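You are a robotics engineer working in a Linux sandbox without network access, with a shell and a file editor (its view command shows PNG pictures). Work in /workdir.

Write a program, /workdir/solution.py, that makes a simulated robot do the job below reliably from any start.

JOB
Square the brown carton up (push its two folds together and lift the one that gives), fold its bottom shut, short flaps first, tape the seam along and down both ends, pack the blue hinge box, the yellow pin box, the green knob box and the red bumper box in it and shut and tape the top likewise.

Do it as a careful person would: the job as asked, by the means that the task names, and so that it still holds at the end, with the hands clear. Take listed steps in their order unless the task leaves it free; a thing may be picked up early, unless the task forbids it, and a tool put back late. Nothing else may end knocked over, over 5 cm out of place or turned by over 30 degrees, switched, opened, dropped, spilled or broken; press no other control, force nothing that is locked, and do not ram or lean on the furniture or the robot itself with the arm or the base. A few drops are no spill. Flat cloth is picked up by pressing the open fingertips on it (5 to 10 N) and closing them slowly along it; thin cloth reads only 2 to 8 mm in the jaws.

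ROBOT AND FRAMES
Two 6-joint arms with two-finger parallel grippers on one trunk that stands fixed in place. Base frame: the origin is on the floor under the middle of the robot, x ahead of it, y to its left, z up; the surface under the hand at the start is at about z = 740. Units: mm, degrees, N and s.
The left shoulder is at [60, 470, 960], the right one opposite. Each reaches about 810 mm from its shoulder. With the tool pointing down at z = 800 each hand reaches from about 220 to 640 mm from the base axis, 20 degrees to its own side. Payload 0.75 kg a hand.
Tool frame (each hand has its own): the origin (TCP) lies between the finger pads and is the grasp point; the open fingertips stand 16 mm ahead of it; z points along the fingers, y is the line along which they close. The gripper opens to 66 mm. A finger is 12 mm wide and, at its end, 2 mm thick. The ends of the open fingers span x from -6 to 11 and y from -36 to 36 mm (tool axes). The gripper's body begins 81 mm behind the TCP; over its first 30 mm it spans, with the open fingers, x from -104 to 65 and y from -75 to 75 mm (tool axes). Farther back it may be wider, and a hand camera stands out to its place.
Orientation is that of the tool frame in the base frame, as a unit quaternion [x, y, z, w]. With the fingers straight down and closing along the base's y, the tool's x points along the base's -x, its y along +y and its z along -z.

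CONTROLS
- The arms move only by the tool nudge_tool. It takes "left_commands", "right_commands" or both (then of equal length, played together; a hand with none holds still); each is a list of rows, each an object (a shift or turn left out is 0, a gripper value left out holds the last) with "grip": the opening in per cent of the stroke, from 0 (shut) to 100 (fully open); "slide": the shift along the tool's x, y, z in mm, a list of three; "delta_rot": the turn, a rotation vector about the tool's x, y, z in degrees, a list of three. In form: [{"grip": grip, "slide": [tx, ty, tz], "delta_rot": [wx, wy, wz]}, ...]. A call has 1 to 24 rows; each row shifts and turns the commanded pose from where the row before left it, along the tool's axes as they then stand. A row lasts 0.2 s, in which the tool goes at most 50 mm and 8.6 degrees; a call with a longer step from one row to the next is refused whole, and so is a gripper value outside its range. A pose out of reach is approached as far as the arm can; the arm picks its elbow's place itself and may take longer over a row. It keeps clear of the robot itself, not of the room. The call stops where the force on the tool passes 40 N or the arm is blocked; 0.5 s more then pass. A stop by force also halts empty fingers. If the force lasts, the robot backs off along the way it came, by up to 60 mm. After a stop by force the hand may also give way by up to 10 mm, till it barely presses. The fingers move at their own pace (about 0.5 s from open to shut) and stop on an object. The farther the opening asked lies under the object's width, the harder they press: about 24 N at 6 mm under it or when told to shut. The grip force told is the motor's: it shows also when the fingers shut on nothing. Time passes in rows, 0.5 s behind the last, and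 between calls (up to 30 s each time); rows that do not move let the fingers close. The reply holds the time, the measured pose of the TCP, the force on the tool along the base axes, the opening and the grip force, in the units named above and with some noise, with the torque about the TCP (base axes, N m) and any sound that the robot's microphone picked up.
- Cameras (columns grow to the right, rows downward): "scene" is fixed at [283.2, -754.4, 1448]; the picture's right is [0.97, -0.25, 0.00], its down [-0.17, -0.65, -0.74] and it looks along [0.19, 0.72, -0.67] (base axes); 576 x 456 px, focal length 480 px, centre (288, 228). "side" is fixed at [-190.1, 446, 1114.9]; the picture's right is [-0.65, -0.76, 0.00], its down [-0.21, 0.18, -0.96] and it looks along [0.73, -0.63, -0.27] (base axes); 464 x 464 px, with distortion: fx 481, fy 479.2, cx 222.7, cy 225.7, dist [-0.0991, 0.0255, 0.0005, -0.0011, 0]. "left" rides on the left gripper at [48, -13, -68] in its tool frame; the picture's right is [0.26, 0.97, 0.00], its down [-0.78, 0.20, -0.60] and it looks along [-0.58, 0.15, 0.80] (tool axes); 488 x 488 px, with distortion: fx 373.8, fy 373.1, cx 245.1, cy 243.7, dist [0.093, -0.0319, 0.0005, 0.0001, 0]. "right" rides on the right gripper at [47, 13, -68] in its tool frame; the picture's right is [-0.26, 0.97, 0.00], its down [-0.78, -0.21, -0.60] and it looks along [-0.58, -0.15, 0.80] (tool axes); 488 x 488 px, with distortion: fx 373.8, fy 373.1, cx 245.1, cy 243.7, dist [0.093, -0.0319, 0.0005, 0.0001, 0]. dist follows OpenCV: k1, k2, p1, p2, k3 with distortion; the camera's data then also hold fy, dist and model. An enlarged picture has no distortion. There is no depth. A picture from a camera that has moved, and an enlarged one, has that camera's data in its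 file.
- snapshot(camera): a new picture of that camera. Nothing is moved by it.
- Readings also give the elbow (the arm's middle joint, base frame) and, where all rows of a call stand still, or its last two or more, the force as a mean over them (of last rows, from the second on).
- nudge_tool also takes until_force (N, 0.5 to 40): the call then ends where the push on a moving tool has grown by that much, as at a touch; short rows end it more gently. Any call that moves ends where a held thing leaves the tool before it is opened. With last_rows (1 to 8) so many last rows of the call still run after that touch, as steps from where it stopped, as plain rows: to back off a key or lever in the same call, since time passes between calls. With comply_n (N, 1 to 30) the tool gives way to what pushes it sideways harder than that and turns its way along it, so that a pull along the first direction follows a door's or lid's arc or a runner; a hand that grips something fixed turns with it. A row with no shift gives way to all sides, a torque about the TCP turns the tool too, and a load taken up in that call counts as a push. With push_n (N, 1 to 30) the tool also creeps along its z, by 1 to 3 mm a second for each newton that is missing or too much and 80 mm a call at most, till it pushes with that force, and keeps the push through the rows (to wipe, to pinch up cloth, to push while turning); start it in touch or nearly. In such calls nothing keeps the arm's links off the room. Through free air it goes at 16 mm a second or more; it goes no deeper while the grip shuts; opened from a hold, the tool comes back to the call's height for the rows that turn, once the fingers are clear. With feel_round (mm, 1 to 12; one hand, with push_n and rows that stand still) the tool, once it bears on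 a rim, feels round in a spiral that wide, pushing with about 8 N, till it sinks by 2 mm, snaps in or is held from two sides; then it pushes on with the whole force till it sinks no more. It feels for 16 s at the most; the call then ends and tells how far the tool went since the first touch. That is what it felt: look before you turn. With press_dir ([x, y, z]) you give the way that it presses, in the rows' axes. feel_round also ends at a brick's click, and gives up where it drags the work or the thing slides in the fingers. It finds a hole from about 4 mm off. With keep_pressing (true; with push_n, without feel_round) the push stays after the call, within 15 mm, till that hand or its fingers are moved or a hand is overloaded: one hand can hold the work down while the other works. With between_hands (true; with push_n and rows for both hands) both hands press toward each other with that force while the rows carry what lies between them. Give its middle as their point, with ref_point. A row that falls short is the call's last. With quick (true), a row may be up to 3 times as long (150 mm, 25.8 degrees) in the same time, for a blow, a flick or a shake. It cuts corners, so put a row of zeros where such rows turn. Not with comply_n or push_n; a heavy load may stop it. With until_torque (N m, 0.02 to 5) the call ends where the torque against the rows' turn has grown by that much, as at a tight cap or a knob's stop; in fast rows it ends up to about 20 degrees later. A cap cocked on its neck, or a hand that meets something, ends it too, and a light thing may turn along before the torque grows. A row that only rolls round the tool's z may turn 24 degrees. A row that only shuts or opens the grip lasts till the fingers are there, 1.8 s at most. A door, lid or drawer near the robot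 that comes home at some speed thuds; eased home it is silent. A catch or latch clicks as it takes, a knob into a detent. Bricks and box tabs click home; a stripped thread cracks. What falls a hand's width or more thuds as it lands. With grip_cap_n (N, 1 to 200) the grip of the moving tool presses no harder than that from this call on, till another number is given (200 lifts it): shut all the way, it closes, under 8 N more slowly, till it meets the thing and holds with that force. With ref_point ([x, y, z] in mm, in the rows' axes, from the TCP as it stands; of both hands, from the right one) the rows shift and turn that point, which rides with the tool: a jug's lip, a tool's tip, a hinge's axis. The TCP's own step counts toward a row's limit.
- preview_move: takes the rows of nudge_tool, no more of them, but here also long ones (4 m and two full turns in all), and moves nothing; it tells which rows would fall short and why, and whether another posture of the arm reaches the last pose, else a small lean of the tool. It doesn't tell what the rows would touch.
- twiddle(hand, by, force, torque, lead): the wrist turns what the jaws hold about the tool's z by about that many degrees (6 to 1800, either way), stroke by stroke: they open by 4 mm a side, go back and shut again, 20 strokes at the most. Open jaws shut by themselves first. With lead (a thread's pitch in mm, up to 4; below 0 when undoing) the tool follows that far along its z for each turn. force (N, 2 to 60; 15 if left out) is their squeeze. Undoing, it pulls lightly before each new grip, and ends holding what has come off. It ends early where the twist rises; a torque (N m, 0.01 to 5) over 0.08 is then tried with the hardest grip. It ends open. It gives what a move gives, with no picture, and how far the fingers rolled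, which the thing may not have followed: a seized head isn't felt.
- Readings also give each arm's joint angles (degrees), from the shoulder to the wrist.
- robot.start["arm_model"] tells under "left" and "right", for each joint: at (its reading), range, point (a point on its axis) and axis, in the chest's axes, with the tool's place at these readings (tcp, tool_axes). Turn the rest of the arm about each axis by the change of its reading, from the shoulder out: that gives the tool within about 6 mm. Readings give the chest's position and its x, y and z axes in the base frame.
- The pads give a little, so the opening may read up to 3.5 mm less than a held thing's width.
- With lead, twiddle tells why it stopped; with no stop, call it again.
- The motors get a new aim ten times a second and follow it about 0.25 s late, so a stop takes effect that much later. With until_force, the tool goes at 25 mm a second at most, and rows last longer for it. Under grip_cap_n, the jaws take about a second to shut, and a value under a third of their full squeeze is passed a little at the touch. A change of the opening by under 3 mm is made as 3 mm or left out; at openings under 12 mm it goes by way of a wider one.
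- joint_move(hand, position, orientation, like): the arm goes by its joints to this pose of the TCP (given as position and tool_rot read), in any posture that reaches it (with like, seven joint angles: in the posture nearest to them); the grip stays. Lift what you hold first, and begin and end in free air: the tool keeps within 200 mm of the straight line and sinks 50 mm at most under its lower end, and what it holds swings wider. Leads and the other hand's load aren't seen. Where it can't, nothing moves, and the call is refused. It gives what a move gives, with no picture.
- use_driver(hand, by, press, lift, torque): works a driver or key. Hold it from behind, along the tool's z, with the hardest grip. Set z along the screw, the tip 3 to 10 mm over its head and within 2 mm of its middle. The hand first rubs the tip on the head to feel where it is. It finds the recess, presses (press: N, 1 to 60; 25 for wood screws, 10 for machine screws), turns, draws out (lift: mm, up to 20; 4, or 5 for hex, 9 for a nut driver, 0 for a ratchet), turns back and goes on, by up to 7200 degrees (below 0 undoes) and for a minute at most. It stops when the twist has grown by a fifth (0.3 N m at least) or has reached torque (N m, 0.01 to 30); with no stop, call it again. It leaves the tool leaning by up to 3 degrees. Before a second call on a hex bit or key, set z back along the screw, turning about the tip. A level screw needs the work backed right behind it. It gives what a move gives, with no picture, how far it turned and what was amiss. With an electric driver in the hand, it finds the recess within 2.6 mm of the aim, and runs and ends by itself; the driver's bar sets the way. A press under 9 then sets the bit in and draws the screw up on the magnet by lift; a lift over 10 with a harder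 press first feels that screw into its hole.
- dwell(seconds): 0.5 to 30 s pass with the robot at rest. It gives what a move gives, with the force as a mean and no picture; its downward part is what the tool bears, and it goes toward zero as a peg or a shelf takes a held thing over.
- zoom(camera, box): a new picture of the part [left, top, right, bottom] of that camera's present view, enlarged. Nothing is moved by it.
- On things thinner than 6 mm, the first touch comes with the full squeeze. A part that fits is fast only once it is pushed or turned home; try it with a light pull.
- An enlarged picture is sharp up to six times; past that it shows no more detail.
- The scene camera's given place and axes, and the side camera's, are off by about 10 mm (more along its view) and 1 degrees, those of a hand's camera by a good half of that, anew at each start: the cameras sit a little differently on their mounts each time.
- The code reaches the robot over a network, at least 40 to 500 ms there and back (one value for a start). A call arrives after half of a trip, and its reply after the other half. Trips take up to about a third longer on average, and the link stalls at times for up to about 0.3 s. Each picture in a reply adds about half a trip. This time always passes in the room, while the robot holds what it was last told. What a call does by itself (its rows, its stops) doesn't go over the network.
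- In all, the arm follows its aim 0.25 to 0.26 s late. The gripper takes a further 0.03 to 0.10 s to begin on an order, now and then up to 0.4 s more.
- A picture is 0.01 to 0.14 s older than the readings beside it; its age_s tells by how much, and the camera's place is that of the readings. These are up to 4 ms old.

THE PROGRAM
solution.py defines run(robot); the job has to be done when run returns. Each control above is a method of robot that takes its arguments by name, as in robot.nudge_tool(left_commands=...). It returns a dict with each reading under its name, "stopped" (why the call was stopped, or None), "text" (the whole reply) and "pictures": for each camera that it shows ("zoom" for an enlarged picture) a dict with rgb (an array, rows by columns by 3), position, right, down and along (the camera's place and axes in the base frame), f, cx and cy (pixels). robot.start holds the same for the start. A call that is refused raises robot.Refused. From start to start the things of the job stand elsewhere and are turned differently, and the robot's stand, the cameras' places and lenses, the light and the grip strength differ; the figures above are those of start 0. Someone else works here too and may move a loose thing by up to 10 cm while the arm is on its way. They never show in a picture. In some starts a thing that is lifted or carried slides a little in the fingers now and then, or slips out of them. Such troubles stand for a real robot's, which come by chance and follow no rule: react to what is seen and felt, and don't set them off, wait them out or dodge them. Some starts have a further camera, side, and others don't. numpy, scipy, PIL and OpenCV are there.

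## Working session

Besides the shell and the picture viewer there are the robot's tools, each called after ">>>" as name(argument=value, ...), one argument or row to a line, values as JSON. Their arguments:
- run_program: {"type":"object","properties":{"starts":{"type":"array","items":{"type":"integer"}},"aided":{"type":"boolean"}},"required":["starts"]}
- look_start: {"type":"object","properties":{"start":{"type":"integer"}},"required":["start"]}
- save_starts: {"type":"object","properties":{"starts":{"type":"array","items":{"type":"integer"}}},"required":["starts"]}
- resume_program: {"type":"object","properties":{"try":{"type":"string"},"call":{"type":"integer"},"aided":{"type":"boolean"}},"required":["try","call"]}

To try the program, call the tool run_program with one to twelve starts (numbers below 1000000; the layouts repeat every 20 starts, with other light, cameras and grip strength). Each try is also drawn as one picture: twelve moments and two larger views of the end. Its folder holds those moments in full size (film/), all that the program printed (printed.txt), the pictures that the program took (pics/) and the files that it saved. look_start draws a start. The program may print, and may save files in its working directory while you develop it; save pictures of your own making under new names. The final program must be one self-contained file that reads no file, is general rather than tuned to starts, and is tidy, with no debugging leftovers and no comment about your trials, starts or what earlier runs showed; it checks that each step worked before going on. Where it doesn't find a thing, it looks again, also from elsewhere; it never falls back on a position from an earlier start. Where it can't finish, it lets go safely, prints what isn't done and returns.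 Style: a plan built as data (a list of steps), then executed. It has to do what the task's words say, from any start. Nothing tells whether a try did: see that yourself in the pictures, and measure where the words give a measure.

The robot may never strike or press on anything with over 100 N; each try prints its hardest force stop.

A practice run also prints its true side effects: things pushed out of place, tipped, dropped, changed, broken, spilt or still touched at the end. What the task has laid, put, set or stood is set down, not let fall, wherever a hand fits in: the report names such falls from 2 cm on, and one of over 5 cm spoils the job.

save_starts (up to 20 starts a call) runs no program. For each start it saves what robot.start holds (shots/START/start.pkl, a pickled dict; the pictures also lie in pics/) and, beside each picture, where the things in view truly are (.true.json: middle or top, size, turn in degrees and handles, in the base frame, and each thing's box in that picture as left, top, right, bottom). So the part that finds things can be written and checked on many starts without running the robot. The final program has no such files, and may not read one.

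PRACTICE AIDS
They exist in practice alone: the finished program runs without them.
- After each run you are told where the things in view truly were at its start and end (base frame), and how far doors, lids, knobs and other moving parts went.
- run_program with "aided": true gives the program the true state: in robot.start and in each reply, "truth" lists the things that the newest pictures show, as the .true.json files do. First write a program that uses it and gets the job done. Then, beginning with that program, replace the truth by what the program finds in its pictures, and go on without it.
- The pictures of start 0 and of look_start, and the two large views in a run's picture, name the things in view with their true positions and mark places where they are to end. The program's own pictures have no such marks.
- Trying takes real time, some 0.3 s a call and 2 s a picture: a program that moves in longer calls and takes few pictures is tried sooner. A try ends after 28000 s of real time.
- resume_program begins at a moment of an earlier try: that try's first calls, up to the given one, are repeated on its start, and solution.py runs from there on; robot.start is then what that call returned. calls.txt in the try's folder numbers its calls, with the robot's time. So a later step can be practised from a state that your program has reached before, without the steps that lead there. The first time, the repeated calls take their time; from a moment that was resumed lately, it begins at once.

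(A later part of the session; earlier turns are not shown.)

```bash
cd /workdir && ls && ls dev src tmp | head -80 && cat dev/b.sh dev/final.sh && cat tmp/p2.py
```

```text
cal
dev
final_v1.py
old
pics
runs
shots
solution.py
src
start0
tmp
dev:
aid.py
b.sh
ba.py
ba2.py
ba3.py
ba9.py
base0.py
bot.py
clamp.py
design.py
devtools.py
dry.py
e1.py
e10.py
e11.py
e12.py
e13.py
e14.py
e15.py
e16.py
e17.py
e18.py
e19.py
e2.py
e20.py
e21.py
e22.py
e23.py
e24.py
e25.py
e26.py
e27.py
e28.py
e29.py
e3.py
e30.py
e31.py
e32.py
e33.py
e34.py
e35.py
e36.py
e37.py
e38.py
e39.py
e4.py
e40.py
e41.py
e42.py
e43.py
e44.py
e45.py
e5.py
e6.py
e7.py
e8.py
e9.py
ed.py
final.sh
fing.py
flaps.py
fric.py
fric2.py
geo.py
gun.py
kin.py
mk.sh
mont.py
off.py
pack.py
pics.py
pv.py
sheet.py
shut.py
shut2.py
stiff.py
tape.py
unused.py
x.sh
#!/bin/bash
# dev/b.sh "RESUME=..;LAST=..;TRUTH=.." [extra files]  -> solution.py (dev build)
cd /workdir; S="$1"; shift
{ cat src/*.py dev/aid.py "$@"; echo "RESUME=None; LAST=99; PICTURES=True; TRUTH=('things','carton','gun','box','hold')"; echo "$S"; } > solution.py
python3 -m pyflakes solution.py 2>/dev/null | grep -v "redefinition\|imported but" | head; python3 -c "compile(open('solution.py').read(),'s','exec')"
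#!/bin/bash
# dev/final.sh [out] -> the self-contained program
cd /workdir; OUT=${1:-solution.py}
cat src/*.py | grep -v '^\s*\(if .*: \)\?note(\|folds.job = job' > $OUT
python3 -m pyflakes $OUT; python3 -c "compile(open('$OUT').read(),'s','exec')"; wc -l $OUT
# loosen the grip on the gun: SLIP = list of 'raise' / 'carry', one for each take
_take_gun_move = Rig.move
def _m(rig, hand, *poses, **kw):
    job = JOB[0]
    if hand == 'right' and job.hold is not None and SLIP:
        if SLIP[0] == 'raise' and len(poses) == 8 and kw.get('step') == 12:
            SLIP.pop(0); _take_gun_move(rig, hand, *poses[:2], **kw); rig.grip('right', 0, grip_cap_n=1); poses = poses[2:]
        elif SLIP[0].startswith('carry') and len(poses) == 7 and kw.get('step') == 20:
            k = int(SLIP.pop(0)[5:]); _take_gun_move(rig, hand, *poses[:k], **kw)
            rig.grip('right', 0, grip_cap_n=1); rig.wait(); rig.grip('right', 0, grip_cap_n=200); poses = poses[k:]
            note(job, 'slid')
    return _take_gun_move(rig, hand, *poses, **kw)
Rig.move = _m
```

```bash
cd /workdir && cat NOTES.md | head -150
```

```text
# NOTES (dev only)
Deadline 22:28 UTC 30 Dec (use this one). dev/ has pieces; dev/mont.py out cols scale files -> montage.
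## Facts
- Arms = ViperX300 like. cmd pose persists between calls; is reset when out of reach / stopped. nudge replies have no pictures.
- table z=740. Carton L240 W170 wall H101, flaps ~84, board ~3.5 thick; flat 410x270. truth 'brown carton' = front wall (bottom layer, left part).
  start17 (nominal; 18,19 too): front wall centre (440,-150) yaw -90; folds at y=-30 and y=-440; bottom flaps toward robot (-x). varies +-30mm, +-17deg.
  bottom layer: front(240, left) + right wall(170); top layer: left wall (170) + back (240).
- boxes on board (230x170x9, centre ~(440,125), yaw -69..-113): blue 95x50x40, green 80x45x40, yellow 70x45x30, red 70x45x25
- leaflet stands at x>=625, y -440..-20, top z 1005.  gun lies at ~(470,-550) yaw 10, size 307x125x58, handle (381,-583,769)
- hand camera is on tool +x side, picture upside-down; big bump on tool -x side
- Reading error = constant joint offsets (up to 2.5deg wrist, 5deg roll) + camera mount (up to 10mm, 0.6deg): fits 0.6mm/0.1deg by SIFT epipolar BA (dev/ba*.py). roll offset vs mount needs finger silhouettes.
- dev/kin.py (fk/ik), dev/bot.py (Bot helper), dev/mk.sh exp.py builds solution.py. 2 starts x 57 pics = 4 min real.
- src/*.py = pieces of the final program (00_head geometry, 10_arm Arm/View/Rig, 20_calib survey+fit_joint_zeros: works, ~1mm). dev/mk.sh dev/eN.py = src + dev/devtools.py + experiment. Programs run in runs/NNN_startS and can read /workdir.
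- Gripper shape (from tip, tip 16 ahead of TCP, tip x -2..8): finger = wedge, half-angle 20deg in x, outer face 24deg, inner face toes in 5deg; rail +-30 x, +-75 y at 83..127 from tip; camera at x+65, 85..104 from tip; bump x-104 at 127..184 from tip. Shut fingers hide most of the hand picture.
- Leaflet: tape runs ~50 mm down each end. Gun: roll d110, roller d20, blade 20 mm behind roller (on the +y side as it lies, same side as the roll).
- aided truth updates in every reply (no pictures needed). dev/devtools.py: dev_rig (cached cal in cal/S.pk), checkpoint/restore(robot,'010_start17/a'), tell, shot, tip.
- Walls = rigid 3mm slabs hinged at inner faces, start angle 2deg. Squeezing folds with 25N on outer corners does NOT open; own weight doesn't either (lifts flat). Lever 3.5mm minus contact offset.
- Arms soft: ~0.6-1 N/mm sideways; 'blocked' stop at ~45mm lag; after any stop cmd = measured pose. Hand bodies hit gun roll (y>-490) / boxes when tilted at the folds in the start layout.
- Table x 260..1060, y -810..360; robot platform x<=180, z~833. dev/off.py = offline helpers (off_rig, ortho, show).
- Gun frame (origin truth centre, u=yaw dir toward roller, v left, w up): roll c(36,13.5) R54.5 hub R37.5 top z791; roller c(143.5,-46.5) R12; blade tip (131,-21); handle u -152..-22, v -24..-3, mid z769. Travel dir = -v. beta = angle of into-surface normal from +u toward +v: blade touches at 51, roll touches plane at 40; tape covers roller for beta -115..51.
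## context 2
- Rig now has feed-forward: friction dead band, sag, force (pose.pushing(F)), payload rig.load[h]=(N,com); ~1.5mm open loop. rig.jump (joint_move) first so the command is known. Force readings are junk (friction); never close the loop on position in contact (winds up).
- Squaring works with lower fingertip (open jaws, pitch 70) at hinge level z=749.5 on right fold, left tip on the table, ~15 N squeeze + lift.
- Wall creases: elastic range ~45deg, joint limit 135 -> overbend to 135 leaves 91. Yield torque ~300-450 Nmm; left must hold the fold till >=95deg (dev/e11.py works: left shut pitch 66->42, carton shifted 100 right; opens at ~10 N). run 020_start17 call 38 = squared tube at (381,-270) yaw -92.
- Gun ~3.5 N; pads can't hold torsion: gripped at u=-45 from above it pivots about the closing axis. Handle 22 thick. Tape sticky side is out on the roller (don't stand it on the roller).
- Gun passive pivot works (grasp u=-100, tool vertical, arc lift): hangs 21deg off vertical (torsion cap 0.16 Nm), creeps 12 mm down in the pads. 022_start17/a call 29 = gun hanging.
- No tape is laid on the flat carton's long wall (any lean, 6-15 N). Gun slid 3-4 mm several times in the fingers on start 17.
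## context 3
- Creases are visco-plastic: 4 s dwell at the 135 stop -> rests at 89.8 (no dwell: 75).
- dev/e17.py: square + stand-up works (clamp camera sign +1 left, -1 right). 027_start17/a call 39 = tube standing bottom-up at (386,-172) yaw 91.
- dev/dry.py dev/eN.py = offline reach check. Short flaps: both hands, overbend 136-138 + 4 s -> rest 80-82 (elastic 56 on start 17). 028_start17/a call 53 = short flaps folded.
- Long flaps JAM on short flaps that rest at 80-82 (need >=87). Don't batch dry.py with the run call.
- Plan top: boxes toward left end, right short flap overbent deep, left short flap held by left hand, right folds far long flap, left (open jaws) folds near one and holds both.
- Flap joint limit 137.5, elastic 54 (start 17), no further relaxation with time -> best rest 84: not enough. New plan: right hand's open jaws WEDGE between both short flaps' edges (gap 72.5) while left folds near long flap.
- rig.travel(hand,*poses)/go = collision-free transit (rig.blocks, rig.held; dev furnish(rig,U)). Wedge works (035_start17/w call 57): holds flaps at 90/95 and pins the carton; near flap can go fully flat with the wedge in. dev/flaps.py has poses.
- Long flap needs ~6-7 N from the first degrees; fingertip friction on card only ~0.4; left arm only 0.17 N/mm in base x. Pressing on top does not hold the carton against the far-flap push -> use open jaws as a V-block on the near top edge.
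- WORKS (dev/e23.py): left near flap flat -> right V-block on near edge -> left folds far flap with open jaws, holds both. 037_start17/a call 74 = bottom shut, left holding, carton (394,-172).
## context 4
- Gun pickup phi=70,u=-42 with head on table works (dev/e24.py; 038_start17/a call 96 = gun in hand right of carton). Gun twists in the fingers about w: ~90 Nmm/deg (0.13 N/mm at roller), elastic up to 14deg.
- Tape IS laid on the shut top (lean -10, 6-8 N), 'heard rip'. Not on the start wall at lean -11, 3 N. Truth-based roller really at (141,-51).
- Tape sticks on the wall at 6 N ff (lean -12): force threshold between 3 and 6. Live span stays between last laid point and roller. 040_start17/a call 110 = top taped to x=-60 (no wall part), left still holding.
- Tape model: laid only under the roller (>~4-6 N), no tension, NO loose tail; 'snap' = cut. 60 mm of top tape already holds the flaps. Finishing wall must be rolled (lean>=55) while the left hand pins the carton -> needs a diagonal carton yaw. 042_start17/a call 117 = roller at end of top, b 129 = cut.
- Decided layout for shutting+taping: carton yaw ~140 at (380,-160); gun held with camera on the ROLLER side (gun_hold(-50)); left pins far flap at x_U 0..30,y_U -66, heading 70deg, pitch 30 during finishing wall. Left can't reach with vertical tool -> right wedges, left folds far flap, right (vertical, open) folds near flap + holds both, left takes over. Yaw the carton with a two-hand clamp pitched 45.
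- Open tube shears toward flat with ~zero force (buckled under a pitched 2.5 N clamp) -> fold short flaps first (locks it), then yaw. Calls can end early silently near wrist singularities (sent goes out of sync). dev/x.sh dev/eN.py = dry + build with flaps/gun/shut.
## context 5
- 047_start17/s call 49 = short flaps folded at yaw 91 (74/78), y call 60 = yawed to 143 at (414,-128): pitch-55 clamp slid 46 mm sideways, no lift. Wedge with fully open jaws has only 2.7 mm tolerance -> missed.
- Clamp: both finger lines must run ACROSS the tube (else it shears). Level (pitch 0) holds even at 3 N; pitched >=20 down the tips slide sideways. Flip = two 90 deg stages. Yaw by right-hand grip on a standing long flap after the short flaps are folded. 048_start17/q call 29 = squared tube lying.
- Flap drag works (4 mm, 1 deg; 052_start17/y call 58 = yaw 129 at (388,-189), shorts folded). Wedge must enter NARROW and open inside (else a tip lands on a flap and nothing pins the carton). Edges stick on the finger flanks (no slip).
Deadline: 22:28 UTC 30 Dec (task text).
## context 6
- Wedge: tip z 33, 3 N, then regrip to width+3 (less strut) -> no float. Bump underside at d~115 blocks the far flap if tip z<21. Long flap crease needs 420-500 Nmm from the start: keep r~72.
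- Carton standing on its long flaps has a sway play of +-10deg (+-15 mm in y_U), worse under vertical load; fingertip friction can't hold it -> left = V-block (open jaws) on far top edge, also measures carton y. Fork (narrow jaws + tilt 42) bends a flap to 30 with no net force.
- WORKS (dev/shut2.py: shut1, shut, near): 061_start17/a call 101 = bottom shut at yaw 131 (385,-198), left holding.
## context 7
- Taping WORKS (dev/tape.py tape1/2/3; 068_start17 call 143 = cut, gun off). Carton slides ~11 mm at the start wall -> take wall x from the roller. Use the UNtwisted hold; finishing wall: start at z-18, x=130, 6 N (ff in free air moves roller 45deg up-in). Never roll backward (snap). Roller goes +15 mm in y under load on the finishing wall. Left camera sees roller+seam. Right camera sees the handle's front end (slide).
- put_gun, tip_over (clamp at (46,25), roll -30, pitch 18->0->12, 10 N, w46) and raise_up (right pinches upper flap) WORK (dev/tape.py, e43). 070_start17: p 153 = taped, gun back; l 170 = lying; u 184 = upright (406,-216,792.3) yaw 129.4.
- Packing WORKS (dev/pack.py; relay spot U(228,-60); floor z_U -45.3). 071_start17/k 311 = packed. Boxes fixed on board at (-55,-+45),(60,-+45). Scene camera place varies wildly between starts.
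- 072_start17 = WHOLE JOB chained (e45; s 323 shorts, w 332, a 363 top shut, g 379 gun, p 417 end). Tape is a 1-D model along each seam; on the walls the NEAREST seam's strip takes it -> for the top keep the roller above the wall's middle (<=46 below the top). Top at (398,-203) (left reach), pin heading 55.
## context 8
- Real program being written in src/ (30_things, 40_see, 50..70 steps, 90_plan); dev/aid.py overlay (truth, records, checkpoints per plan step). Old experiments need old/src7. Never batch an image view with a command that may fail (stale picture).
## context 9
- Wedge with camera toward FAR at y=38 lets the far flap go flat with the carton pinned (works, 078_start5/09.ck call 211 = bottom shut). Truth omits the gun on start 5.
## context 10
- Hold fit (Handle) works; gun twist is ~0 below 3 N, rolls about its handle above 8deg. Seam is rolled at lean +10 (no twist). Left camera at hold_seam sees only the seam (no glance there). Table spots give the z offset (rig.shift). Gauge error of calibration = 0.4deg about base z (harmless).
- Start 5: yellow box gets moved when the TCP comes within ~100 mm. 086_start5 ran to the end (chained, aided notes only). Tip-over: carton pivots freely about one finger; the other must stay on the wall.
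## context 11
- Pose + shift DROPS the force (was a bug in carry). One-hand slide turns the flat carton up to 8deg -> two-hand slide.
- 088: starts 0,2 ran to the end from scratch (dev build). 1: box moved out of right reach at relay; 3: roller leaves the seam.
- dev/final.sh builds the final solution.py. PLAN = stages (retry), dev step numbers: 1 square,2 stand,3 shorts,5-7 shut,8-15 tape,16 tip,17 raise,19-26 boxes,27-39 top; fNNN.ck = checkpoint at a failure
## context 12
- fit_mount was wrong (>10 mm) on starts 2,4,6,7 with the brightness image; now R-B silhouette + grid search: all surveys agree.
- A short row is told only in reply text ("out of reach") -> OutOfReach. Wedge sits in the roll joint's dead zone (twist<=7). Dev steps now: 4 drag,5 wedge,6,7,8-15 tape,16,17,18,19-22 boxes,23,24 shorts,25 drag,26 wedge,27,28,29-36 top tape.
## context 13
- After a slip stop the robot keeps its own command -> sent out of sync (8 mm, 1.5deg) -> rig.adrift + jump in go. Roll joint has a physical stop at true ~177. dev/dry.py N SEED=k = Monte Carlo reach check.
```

```bash
cd /workdir && dev/b.sh "RESUME='094_start0/30';PICTURES=False;MAXFAIL=9;SLIP=['raise','carry1']" tmp/p2.py && ls runs/094_start0/*.ck | tail -12 && sed -n 628,636p runs/094_start0/calls.txt | cut -c1-160
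```

```text
runs/094_start0/26.ck
runs/094_start0/27.ck
runs/094_start0/28.ck
runs/094_start0/29.ck
runs/094_start0/30.ck
runs/094_start0/31.ck
runs/094_start0/32.ck
runs/094_start0/33.ck
runs/094_start0/34.ck
runs/094_start0/35.ck
runs/094_start0/36.ck
runs/094_start0/37.ck
628 1121.7 s nudge_tool
629 1124.5 s nudge_tool
630 1125.6 s dwell
631 1125.7 s snapshot
632 1128.1 s dwell
633 1129.2 s dwell
634 1131.6 s nudge_tool
635 1132.7 s dwell
636 1132.9 s snapshot
```

```bash
cd /workdir && cat src/90_plan.py && cat src/60_tape.py
```

```text
# ---------------------------------------------------------------- the plan

class Job:
    """What the steps know and hand on."""

    def __init__(self, robot):
        self.rig = Rig(robot)
        self.carton = Carton(placed(0, 0, TABLE + 6.5, 90, -90), Carton.FLAT)
        self.gun = Gun(Pose((TABLE + Gun.HEIGHT) * Z))
        self.gun_home = None      # where the gun lay
        self.hold = None          # the gun's pose in the right tool's frame, while it is held
        self.wedged = False       # the right hand, between the short flaps
        self.flaps_held = False   # by the left hand, till the tape holds them
        self.boxes = {name: Box(name, *facts) for name, *facts in BOXES}
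        self.rig.blocks.update(FURNITURE)


def get_ready(job):
    rig = job.rig
    for hand in HANDS:
        rig.jump(hand, rig.PARKED[hand])
    views = survey(rig)
    pairs = match_views(views)
    fit_joint_zeros(rig, views, pairs)
    spots = matched_spots(views, pairs)
    lift = (TABLE - table_height(spots)) * Z
    rig.shift(lift)
    note(job, f"lift {lift[2]:.1f}")
    rig.blocks["board"] = standing_board(spots + lift)
    things = [job.carton, job.gun, *job.boxes.values()]
    find(job, things)
    rig.blocks.update({thing.name: thing for thing in things})


def look_at_carton(job):
    see(job, job.carton)


def shut_and_tape(end, place):
    return [[("bring the carton into place", drag, place),
             (f"hold the {end}'s short flaps flat", wedge_short_flaps),
             (f"fold the {end}'s far flap", fold_far_flap),
             (f"fold the {end}'s near flap", fold_near_flap)],
            [(f"hold the {end} shut", hold_flaps),
             ("take the tape gun", take_gun),
             (f"tape the {end}'s first end", tape_first_end),
             (f"tape the {end}'s seam", tape_seam),
             (f"tape the {end}'s last end", tape_last_end),
             ("put the tape gun back", put_gun_back),
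             (f"check the {end}'s tape", check_tape)],
            [("see that the tape gun lies where it did", check_gun)]]


FLAT_PLACE = placed(381, -245, TABLE + 6.5, 90, -90)
PACKING_PLACE = placed(398, -203, TABLE + Carton.LID, 130)
ATTEMPTS = 6

# Stages of steps (what, function, arguments); when a step fails, its stage is begun again.
PLAN = [
    [("set the arms and find the things", get_ready)],
    [("square the carton up", square_up, FLAT_PLACE)],
    [("stand it bottom up", stand_up, placed(385, -170, TABLE + Carton.RIM, 90))],
    [("fold the bottom's short flaps", fold_short_flaps)],
    *shut_and_tape("bottom", placed(385, -185, TABLE + Carton.RIM, 129)),
    [("lay the carton on its side", tip_over, placed(440, -230, TABLE + Carton.FLANK, 105, -90))],
    [("stand it on its bottom", raise_up, placed(394, -203, TABLE + Carton.LID, 130))],
    [("bring the carton into place", drag, PACKING_PLACE)],
    *[[(f"pack the {name}", pack_box, name)] for name, *_ in BOXES],
    [("look at the packed carton", look_at_carton), ("fold the top's short flaps", fold_short_flaps)],
    *shut_and_tape("top", PACKING_PLACE),
]


def let_go(job):
    """Put the gun back and draw the hands away; the left one stays if the flaps need it."""
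    rig = job.rig
    if job.hold and rig.width("right") > Gun.breadth - 8:
        with suppress(Failed):
            put_gun_back(job)
    elif job.hold:
        job.hold, job.gun.pose, rig.blocks[Gun.name] = None, rig.pose("right") @ job.hold, job.gun
        job.gun.rest()
        rig.load["right"], rig.held["right"], rig.point["right"] = (0.0, np.zeros(3)), [], np.zeros(3)
    free = [hand for hand, busy in (("left", job.flaps_held), ("right", job.hold)) if not (busy or rig.parked(hand))]
    with suppress(Failed):
        rig.move_both({hand: [rig.aimed(hand).pushing(0 * Z)] for hand in free or ["right"]}, step=3)
    for hand in free:
        with suppress(Failed):
            if hand == "right" and job.wedged:
                pull_wedge(job)
            rig.grip(hand, max(40, rig.width(hand)), grip_cap_n=200)
            rig.back_off(hand)
            rig.park(hand)
    if not job.flaps_held:
        job.carton.spring_back()


def attempt(job, stage, again):
    """Go through a stage's steps; True if they all worked."""
    what = "look at the carton"
    try:
        if again and Carton.name in job.rig.blocks:
            look_at_carton(job)
        for what, step, *arguments in stage:
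            step(job, *arguments)
    except Failed as why:
        print(f"Could not {what}: {why}.")
        let_go(job)
        return False
    return True


def run(robot):
    job = Job(robot)
    for number, stage in enumerate(PLAN):
        if not any(attempt(job, stage, again) for again in range(ATTEMPTS)):
            job.flaps_held = False
            let_go(job)
            print("Not done:", "; ".join(what for stage in PLAN[number:] for what, *_ in stage))
            return
    print("Done: the carton is packed and taped at both ends.")


# ---------------------------------------------------------------- taping

TAIL = 45.0   # how far the tape goes down each end
CLIMB, PLUMB, DESCENT = -12.0, 10.0, 60.0   # the gun's lean on the first end, on the seam and on the last end


def gun_over(carton, x, up, lean):
    """The gun's pose with its roller over the seam's line, so far above the shut end."""
    R = ry(lean) @ np.column_stack([-Z, -X, Y])
    return carton @ Pose(vec(x, 0, Carton.LID + up) - R @ Gun.ROLLER, R)


def gun_ways(job, lying):
    """The tool's poses that raise the lying gun on its head, and those that carry it to the carton."""
    grasp, ways = job.hold.inv() if job.hold else Gun.GRASP, []
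    over = gun_over(job.carton.pose, -175, -52, CLIMB)(grasp.p)
    for swing in (100, 70, 40, -100, -70):
        rising = []
        for angle in (0, 10, 20, 30, 40, 48, 55, 62, 70):
            pose = lying.turned(lying.R[:, 1] * angle, lying(vec(153, 0, -Gun.HEIGHT)))
            pose = pose + (lying(grasp.p) - pose(grasp.p)) * (1, 1, 0)
            rising.append(pose.turned(Z * swing * angle / 70, pose(grasp.p)) @ grasp)
        first, last = lying.yaw + swing, job.carton.pose.yaw + 90 - 360 * (swing < 0)
        carried = [Pose(rising[-1].p + 60 * Z + share * (over - rising[-1].p - 60 * Z),
                        axes(rz(first + (last - first) * (0.1 + 0.9 * share)) @ X, x=-Z) @ grasp.R)
                   for share in np.linspace(0, 1, 7)]
        ways.append((job.rig.arms["right"].room(rising + carried), rising, carried))
    return max(ways, key=lambda way: way[0])[1:]


def take_gun(job):
    rig, gun = job.rig, job.gun
    take(job, "right", gun, lambda: (Gun.GRASP, sum(gun_ways(job, gun.pose), [])), 50, 200)
    gun.rest()
    job.hold = Gun.GRASP.inv()
    job.gun_home = job.gun_home or gun.pose
    rising, carried = gun_ways(job, gun.pose)
    rig.wait()
    see_roller(job)
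    rig.load["right"] = (2.0, np.zeros(3))
    rig.move("right", *rising[1:], step=12, swing=4)
    see_roller(job)
    rig.load["right"] = (Gun.WEIGHT, job.hold(Gun.BALANCE))
    rig.held["right"] = [np.c_[job.hold(Gun.BALLS[:, :3]), Gun.BALLS[:, 3]]]
    rig.move("right", *carried, step=20, swing=6)
    see_roller(job)


def roll(job, x, up, lean, along=0.0, press=0.0):
    """The tool's pose that has the roller at a place, pushing along the seam and down.

    The gun twists between the soft pads, so the hand turns past it by as much.
    """
    pose = job.carton.pose
    gun, force = gun_over(pose, x, up, lean), pose.R @ vec(along, 0, -press)
    tool = gun @ job.hold.inv()
    job.rig.point["right"] = job.hold(Gun.ROLLER)
    torque = np.cross(gun(Gun.ROLLER) - tool.p, force) + np.cross(gun(Gun.BALANCE) - tool.p, Gun.WEIGHT * Z)
    return tool.turned(gun.R[:, 2] * (torque @ gun.R[:, 2]) / 120, tool.p).pushing(force)


def pin(pose, up=0.0, force=0.0, along=0.0):
    """The left hand's shut fingers on the far flap, out of the gun's way."""
    tool = fingertip(vec(80, -66, Carton.LID + up), down(rz(-55) @ -X, 30), Z)
    return (pose @ tool).pushing(pose.R @ vec(along, 0, -force))


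def unrolling(rig):
    """Whether tape was heard to come off the roll, without tearing."""
    sounds = rig.heard()
    return "rip" in sounds and "snap" not in sounds


def tape_first_end(job):
    """Roll up the right end wall."""
    rig, carton, wall = job.rig, job.carton, -Carton.END - Gun.ROLLER_RADIUS
    holding = rig.aimed("left").pushing(-24 * Z)
    for force in (5.5, 7.5, 9):
        rig.move("right", roll(job, wall - 15, -TAIL, CLIMB), step=8)
        rig.settle(["right"], 1.5)
        rig.heard()
        rig.move_both({"right": [roll(job, wall, -TAIL, CLIMB), roll(job, wall, -TAIL, CLIMB, force)],
                       "left": [holding, holding.pushing(holding.force - 3 * carton.pose.R[:, 0])]}, step=3)
        rig.move("right", roll(job, wall, 10 - TAIL, CLIMB, force), step=5)
        x, _, up = see_roller(job)
        taken = "rip" in rig.heard()
        if taken:
            rig.move("right", roll(job, wall, 8 - TAIL - up, CLIMB, force), step=6)
            rig.heard()
            note(job, "wall top", "right")
        carton.pose = carton.pose @ Pose(max(0, x - wall) * X)   # it may slide under the push
        if taken:
            break
        rig.move_both({"right": [roll(job, wall - 15, 10 - TAIL, CLIMB)], "left": [holding]}, step=8)
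    else:
        raise Failed("the tape does not take on the first end")
    way = ((-138, 4, CLIMB), (-139, 25, CLIMB), (-130, 35, 0), (-112, 30, PLUMB))
    rig.move_both({"right": [roll(job, *place) for place in way], "left": [holding] * 4}, step=8)


def roll_along(job, x):
    job.rig.move("right", roll(job, x, Gun.ROLLER_RADIUS, PLUMB, 0.5, 9), step=8)
    return norm((see_roller(job) - (x, 0, Gun.ROLLER_RADIUS)) / (20, 25, 9)) < 1


def tape_seam(job):
    """Roll along the seam; once the tape holds the flaps, the left hand makes way."""
    rig, pose = job.rig, job.carton.pose
    for x in (-112, -102):
        rig.move("right", roll(job, x, 30, PLUMB), step=8)
        see_roller(job)
        rig.move("right", roll(job, x, 24, PLUMB))
        rig.settle(["right"], 1.5)
        rig.move("right", roll(job, x, Gun.ROLLER_RADIUS, PLUMB), step=4)
        if roll_along(job, x + 2):
            break
        rig.move("right", roll(job, -139, 10, PLUMB), roll(job, -139, 30, PLUMB), step=8)
    if not (roll_along(job, -45) and unrolling(rig)):
        raise Failed("the tape does not take on the seam")
    holding, job.flaps_held = rig.aimed("left"), False
    rig.move("left", holding.pushing(0 * Z), holding + 25 * Z, step=8)
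    note(job, "left off", "left")
    rig.grip("left", 0)
    rig.travel("left", pin(pose, 30), pin(pose))
    rig.move("left", pin(pose, 5), pin(pose), pin(pose, force=14), step=6)
    if not all(roll_along(job, x) and unrolling(rig) for x in (30, 112)):
        raise Failed("the roller leaves the seam")
    note(job, "rolled", "left")


def tape_last_end(job):
    """Roll down the left end wall and tilt the blade into the tape."""
    rig, carton, pose = job.rig, job.carton, job.carton.pose
    over_the_edge = (114, 14, PLUMB), (124, 28, 15), (150, 24, 35)
    rig.move("right", *[roll(job, *place) for place in over_the_edge], step=10, swing=5)
    aim = -16
    for _ in range(3):
        rig.move("right", roll(job, 158, aim, DESCENT), step=10, swing=5)
        rig.settle(["right"], 10, tries=2)
        up = see_roller(job)[2]
        if up < -4:
            break
        aim -= up + 10
    rig.move_both({"right": [roll(job, 130, aim, DESCENT), roll(job, 130, aim, DESCENT, -5.5)],
                   "left": [pin(pose, force=18), pin(pose, force=22, along=3)]}, step=4)
    for _ in range(3):
        x, _, up = see_roller(job)
        if x < Carton.END:
            raise Failed("the roller has missed the last end")
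        if up < 4 - TAIL:
            break
        aim -= up + TAIL
        rig.move("right", roll(job, 130, aim, DESCENT, -5.5), step=6)
    if not unrolling(rig):
        raise Failed("the tape does not take on the last end")
    carton.pose = pose @ Pose((x - Carton.END - Gun.ROLLER_RADIUS) * X)
    for x, lean in ((138, 32), (138, 24), (134, 20)):
        rig.move("right", roll(job, x, -TAIL, lean, -4), step=6, swing=3)
        note(job, "cut", "right")
        if "snap" in rig.heard():
            break
    else:
        raise Failed("the blade does not cut the tape")
    rig.move_both({"right": [roll(job, 146, -TAIL, 30), roll(job, 180, 8 - TAIL, 25), roll(job, 180, 40, 10)],
                   "left": [pin(pose, force=12)] * 3}, step=15)
    rig.move("left", pin(pose), pin(pose, 40), step=10)
    carton.taped = True
    rig.park("left")


def lift_gun_off(job):
    """If the gun is at the carton, take it back over the top to the right end."""
    gun = job.carton.pose.inv() @ job.rig.aimed("right") @ job.hold
    (x, y, up), lean = gun(Gun.ROLLER) - Carton.LID * Z, atan2(-gun.R[0, 0], -gun.R[2, 0])
    if abs(x) > 195 or abs(y) > 50:
        return
    way = [(-175, max(up, -TAIL), CLIMB)] if x < -130 else [(x, 50, lean), (min(x, 100), 50, 0), (-175, 50, CLIMB)]
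    if x > 130 and up < 30:
        way[:1] = [(180, up + 8, lean), (180, 40, 10)]
    job.rig.move("right", *[roll(job, *place) for place in way], step=25)


def put_gun_back(job):
    """Go back along the way that the gun came, from wherever on it the hand is."""
    rig = job.rig
    lift_gun_off(job)
    fit_hold(job, rig.look("right"))
    rising, carried = gun_ways(job, job.gun_home)
    way = [*rising, rising[-1] + 15 * Z, *carried]
    here = np.argmin([norm(rig.aimed("right").gap(pose)) for pose in way])
    rig.point["right"] = np.zeros(3)
    if here >= len(rising):
        rig.move("right", *way[here:len(rising) - 1:-1], step=25, swing=6)
        rig.move("right", rising[-1], step=10)
    rig.load["right"], rig.held["right"] = (2.0, np.zeros(3)), []
    rig.move("right", *rising[here::-1], step=12, swing=4)
    rig.load["right"] = (0.0, np.zeros(3))
    rig.move("right", rising[0])
    note(job, "down", "right")
    rig.grip("right", 50)
    job.hold, job.gun.pose, rig.blocks[Gun.name] = None, job.gun_home, job.gun
    rig.move("right", rising[0].back(90), step=15)


def check_gun(job):
    shift, twist = see(job, job.gun).gap(job.gun_home)
    note(job, f"gun back {shift:.0f} mm {twist:.0f} deg")
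    if shift > 35 or twist > 20:
        take_gun(job)
        put_gun_back(job)
        raise Failed("the tape gun did not lie where it was")


def tape_shows(picture, carton, points):
    """Whether most of these points of the seam's line are redder than the card on both sides."""
    middle, *sides = [picture.redness(carton.pose(points + y * Y)) for y in (0, 40, -40)]
    return (middle > np.max(sides, 0) + 0.08).mean() > 0.7


def check_tape(job):
    """Look at both ends; the tape has to show along the seam and down each of them."""
    carton = job.carton
    for hand in ("right", "left"):
        end = SIDE[hand] * (Carton.END - 0.7)
        seam = np.linspace((0, 0, Carton.LID), (0.9 * end, 0, Carton.LID), 8)
        tail = np.linspace((end, 0, Carton.LID - 12), (end, 0, Carton.LID - 32), 5)
        eyes = []
        for _ in range(3):
            picture = look_at(job.rig, hand, carton.pose(np.vstack([seam[::2], tail])), eyes, distance=380)
            if picture and recognise(picture, carton) and all(tape_shows(picture, carton, p) for p in (seam, tail)):
                break
        else:
            raise Failed(f"the tape does not show at the {hand} end")
    job.rig.park("left")
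```

>>> resume_program(
  try="094_start0",
  call=633,
  aided=true,
)

```text
start 0: the program ran to its end; ended at 1444 s after 168 calls; force stops 0; side effects: none; picture: runs/102_start0/film.png
truly, at the start (base frame, mm): brown carton middle [431.0, -144.0, 742.0], turned -105.0 degrees; blue hinge box middle [395.0, 180.0, 769.0], turned -90.0 degrees; brown carton inside top [388.0, -132.0, 828.0], turned -105.0 degrees; yellow pin box middle [395.0, 65.0, 764.0], turned -90.0 degrees; green knob box middle [485.0, 180.0, 769.0], turned -90.0 degrees; red bumper box middle [485.0, 65.0, 761.0], turned -90.0 degrees; brown carton front bottom flap middle [341.0, -119.0, 742.0], turned to 0.0 degrees (shut 90.0, open 0.0); brown carton left bottom flap middle [354.0, -86.0, 749.0], turned to 0.0 degrees (shut 90.0, open 0.0); brown carton left wall middle [440.0, -110.0, 749.0], turned to 2.0 degrees (shut 90.0, open 0.0); brown carton back bottom flap middle [296.0, -283.0, 752.0], turned to 0.0 degrees (shut 90.0, open 0.0); brown carton back wall middle [386.0, -307.0, 752.0], turned to 178.0 degrees (shut 90.0, open 0.0); brown carton right bottom flap middle [290.0, -318.0, 745.0], turned to -0.0 degrees (shut 90.0, open 0.0); brown carton left top flap middle [527.0, -133.0, 749.0], turned to 0.0 degrees (shut 90.0, open 0.0); brown carton right wall middle [377.0, -342.0, 745.0], turned to 2.0 degrees (shut 90.0, open 0.0); brown carton front top flap middle [522.0, -168.0, 742.0], turned to 0.0 degrees (shut 90.0, open 0.0); brown carton back top flap middle [477.0, -332.0, 752.0], turned to 0.0 degrees (shut 90.0, open 0.0)
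truly, at the end (base frame, mm): brown carton middle [462.0, -147.0, 792.0], turned -50.0 degrees; blue hinge box middle [405.0, -162.0, 766.0], turned -48.0 degrees; yellow pin box middle [409.0, -276.0, 762.0], turned -47.0 degrees; green knob box middle [355.0, -210.0, 766.0], turned -49.0 degrees; red bumper box middle [459.0, -226.0, 760.0], turned -48.0 degrees; red tape gun middle [476.0, -565.0, 769.0], turned 19.0 degrees; brown carton right top flap middle [447.0, -266.0, 839.0], turned to 90.0 degrees (shut 90.0, open 0.0); brown carton right wall middle [476.0, -298.0, 792.0], turned to 88.0 degrees (shut 90.0, open 0.0); brown carton back top flap middle [366.0, -236.0, 843.0], turned to 90.2 degrees (shut 90.0, open 0.0); brown carton front top flap middle [429.0, -175.0, 843.0], turned to 90.3 degrees (shut 90.0, open 0.0); brown carton back wall middle [333.0, -263.0, 792.0], turned to 92.0 degrees (shut 90.0, open 0.0); carton leaflet middle [765.0, -236.0, 873.0], turned -88.0 degrees; brown carton back bottom flap middle [366.0, -236.0, 742.0], turned to 90.0 degrees (shut 90.0, open 0.0); brown carton left top flap middle [348.0, -144.0, 839.0], turned to 90.0 degrees (shut 90.0, open 0.0); brown carton front bottom flap middle [429.0, -175.0, 742.0], turned to 90.0 degrees (shut 90.0, open 0.0); spares board middle [440.0, 125.0, 744.0], turned -90.0 degrees
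truly, parts that move: brown carton front bottom flap turns from 90 (shut) to 0 (open) degrees: 0 at the start, 0 to 90.3 on the way, 90 at the end; brown carton left bottom flap turns from 90 (shut) to 0 (open) degrees: 0 at the start, 0 to 90 on the way, 89.7 at the end; brown carton left wall turns from 90 (shut) to 0 (open) degrees: 2 at the start, 2 to 88 on the way, 88 at the end; brown carton back bottom flap turns from 90 (shut) to 0 (open) degrees: 0 at the start, 0 to 90.3 on the way, 90 at the end; brown carton back wall turns from 90 (shut) to 0 (open) degrees: 178 at the start, 92 to 178 on the way, 92 at the end; brown carton right bottom flap turns from 90 (shut) to 0 (open) degrees: -0 at the start, -0 to 90 on the way, 89.7 at the end; brown carton left top flap turns from 90 (shut) to 0 (open) degrees: 0 at the start, -0.8 to 125.1 on the way, 90 at the end; brown carton right wall turns from 90 (shut) to 0 (open) degrees: 2 at the start, 2 to 88 on the way, 88 at the end
   #652 STOPPED: stopped in row 3 (right hand): the held thing left the tool; the commanded pose is now the measured one
Could not take the tape gun: stopped in row 3 (right hand): the held thing left the tool; the commanded pose is now the measured one.
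Could not take the tape gun: the tape gun has slipped.
Done: the carton is packed and taped at both ends.
end 801 [398, -205, 792] yaw130 k-2 u[90, 90, 90, 90]
```

```bash
cd /workdir && dev/final.sh && python3 dev/unused.py solution.py; grep -n "open(\|truth\|note(\|pickle" solution.py | head; cp solution.py final_v2.py; ls runs | sed 's/.*_start//' | sort -n | uniq | tr '\n' ' '; cat dev/sheet.py
```

```text
2281 solution.py
unused def run 2273
0 1 2 3 4 5 6 7 8 9 10 11 12 13 14 15 16 17 18 19 37 101 122 143 164 185 206 227 248 269 290 import cv2, sys, numpy as np, glob
run, size, per, *names = sys.argv[1:]; size, per = int(size), int(per)
im = []
for n in names:
    f = glob.glob(f'/workdir/runs/{run}/pics/{n}_*.png')[0]; a = cv2.resize(cv2.imread(f), (size, size), interpolation=cv2.INTER_AREA)
    cv2.putText(a, n, (4, 16), 0, 0.55, (0, 255, 0), 2); im.append(a)
while len(im) % per: im.append(im[0] * 0)
cv2.imwrite('/workdir/tmp/a.png', np.vstack([np.hstack(im[i:i + per]) for i in range(0, len(im), per)]))
python3.13: No module named pyflakes
```

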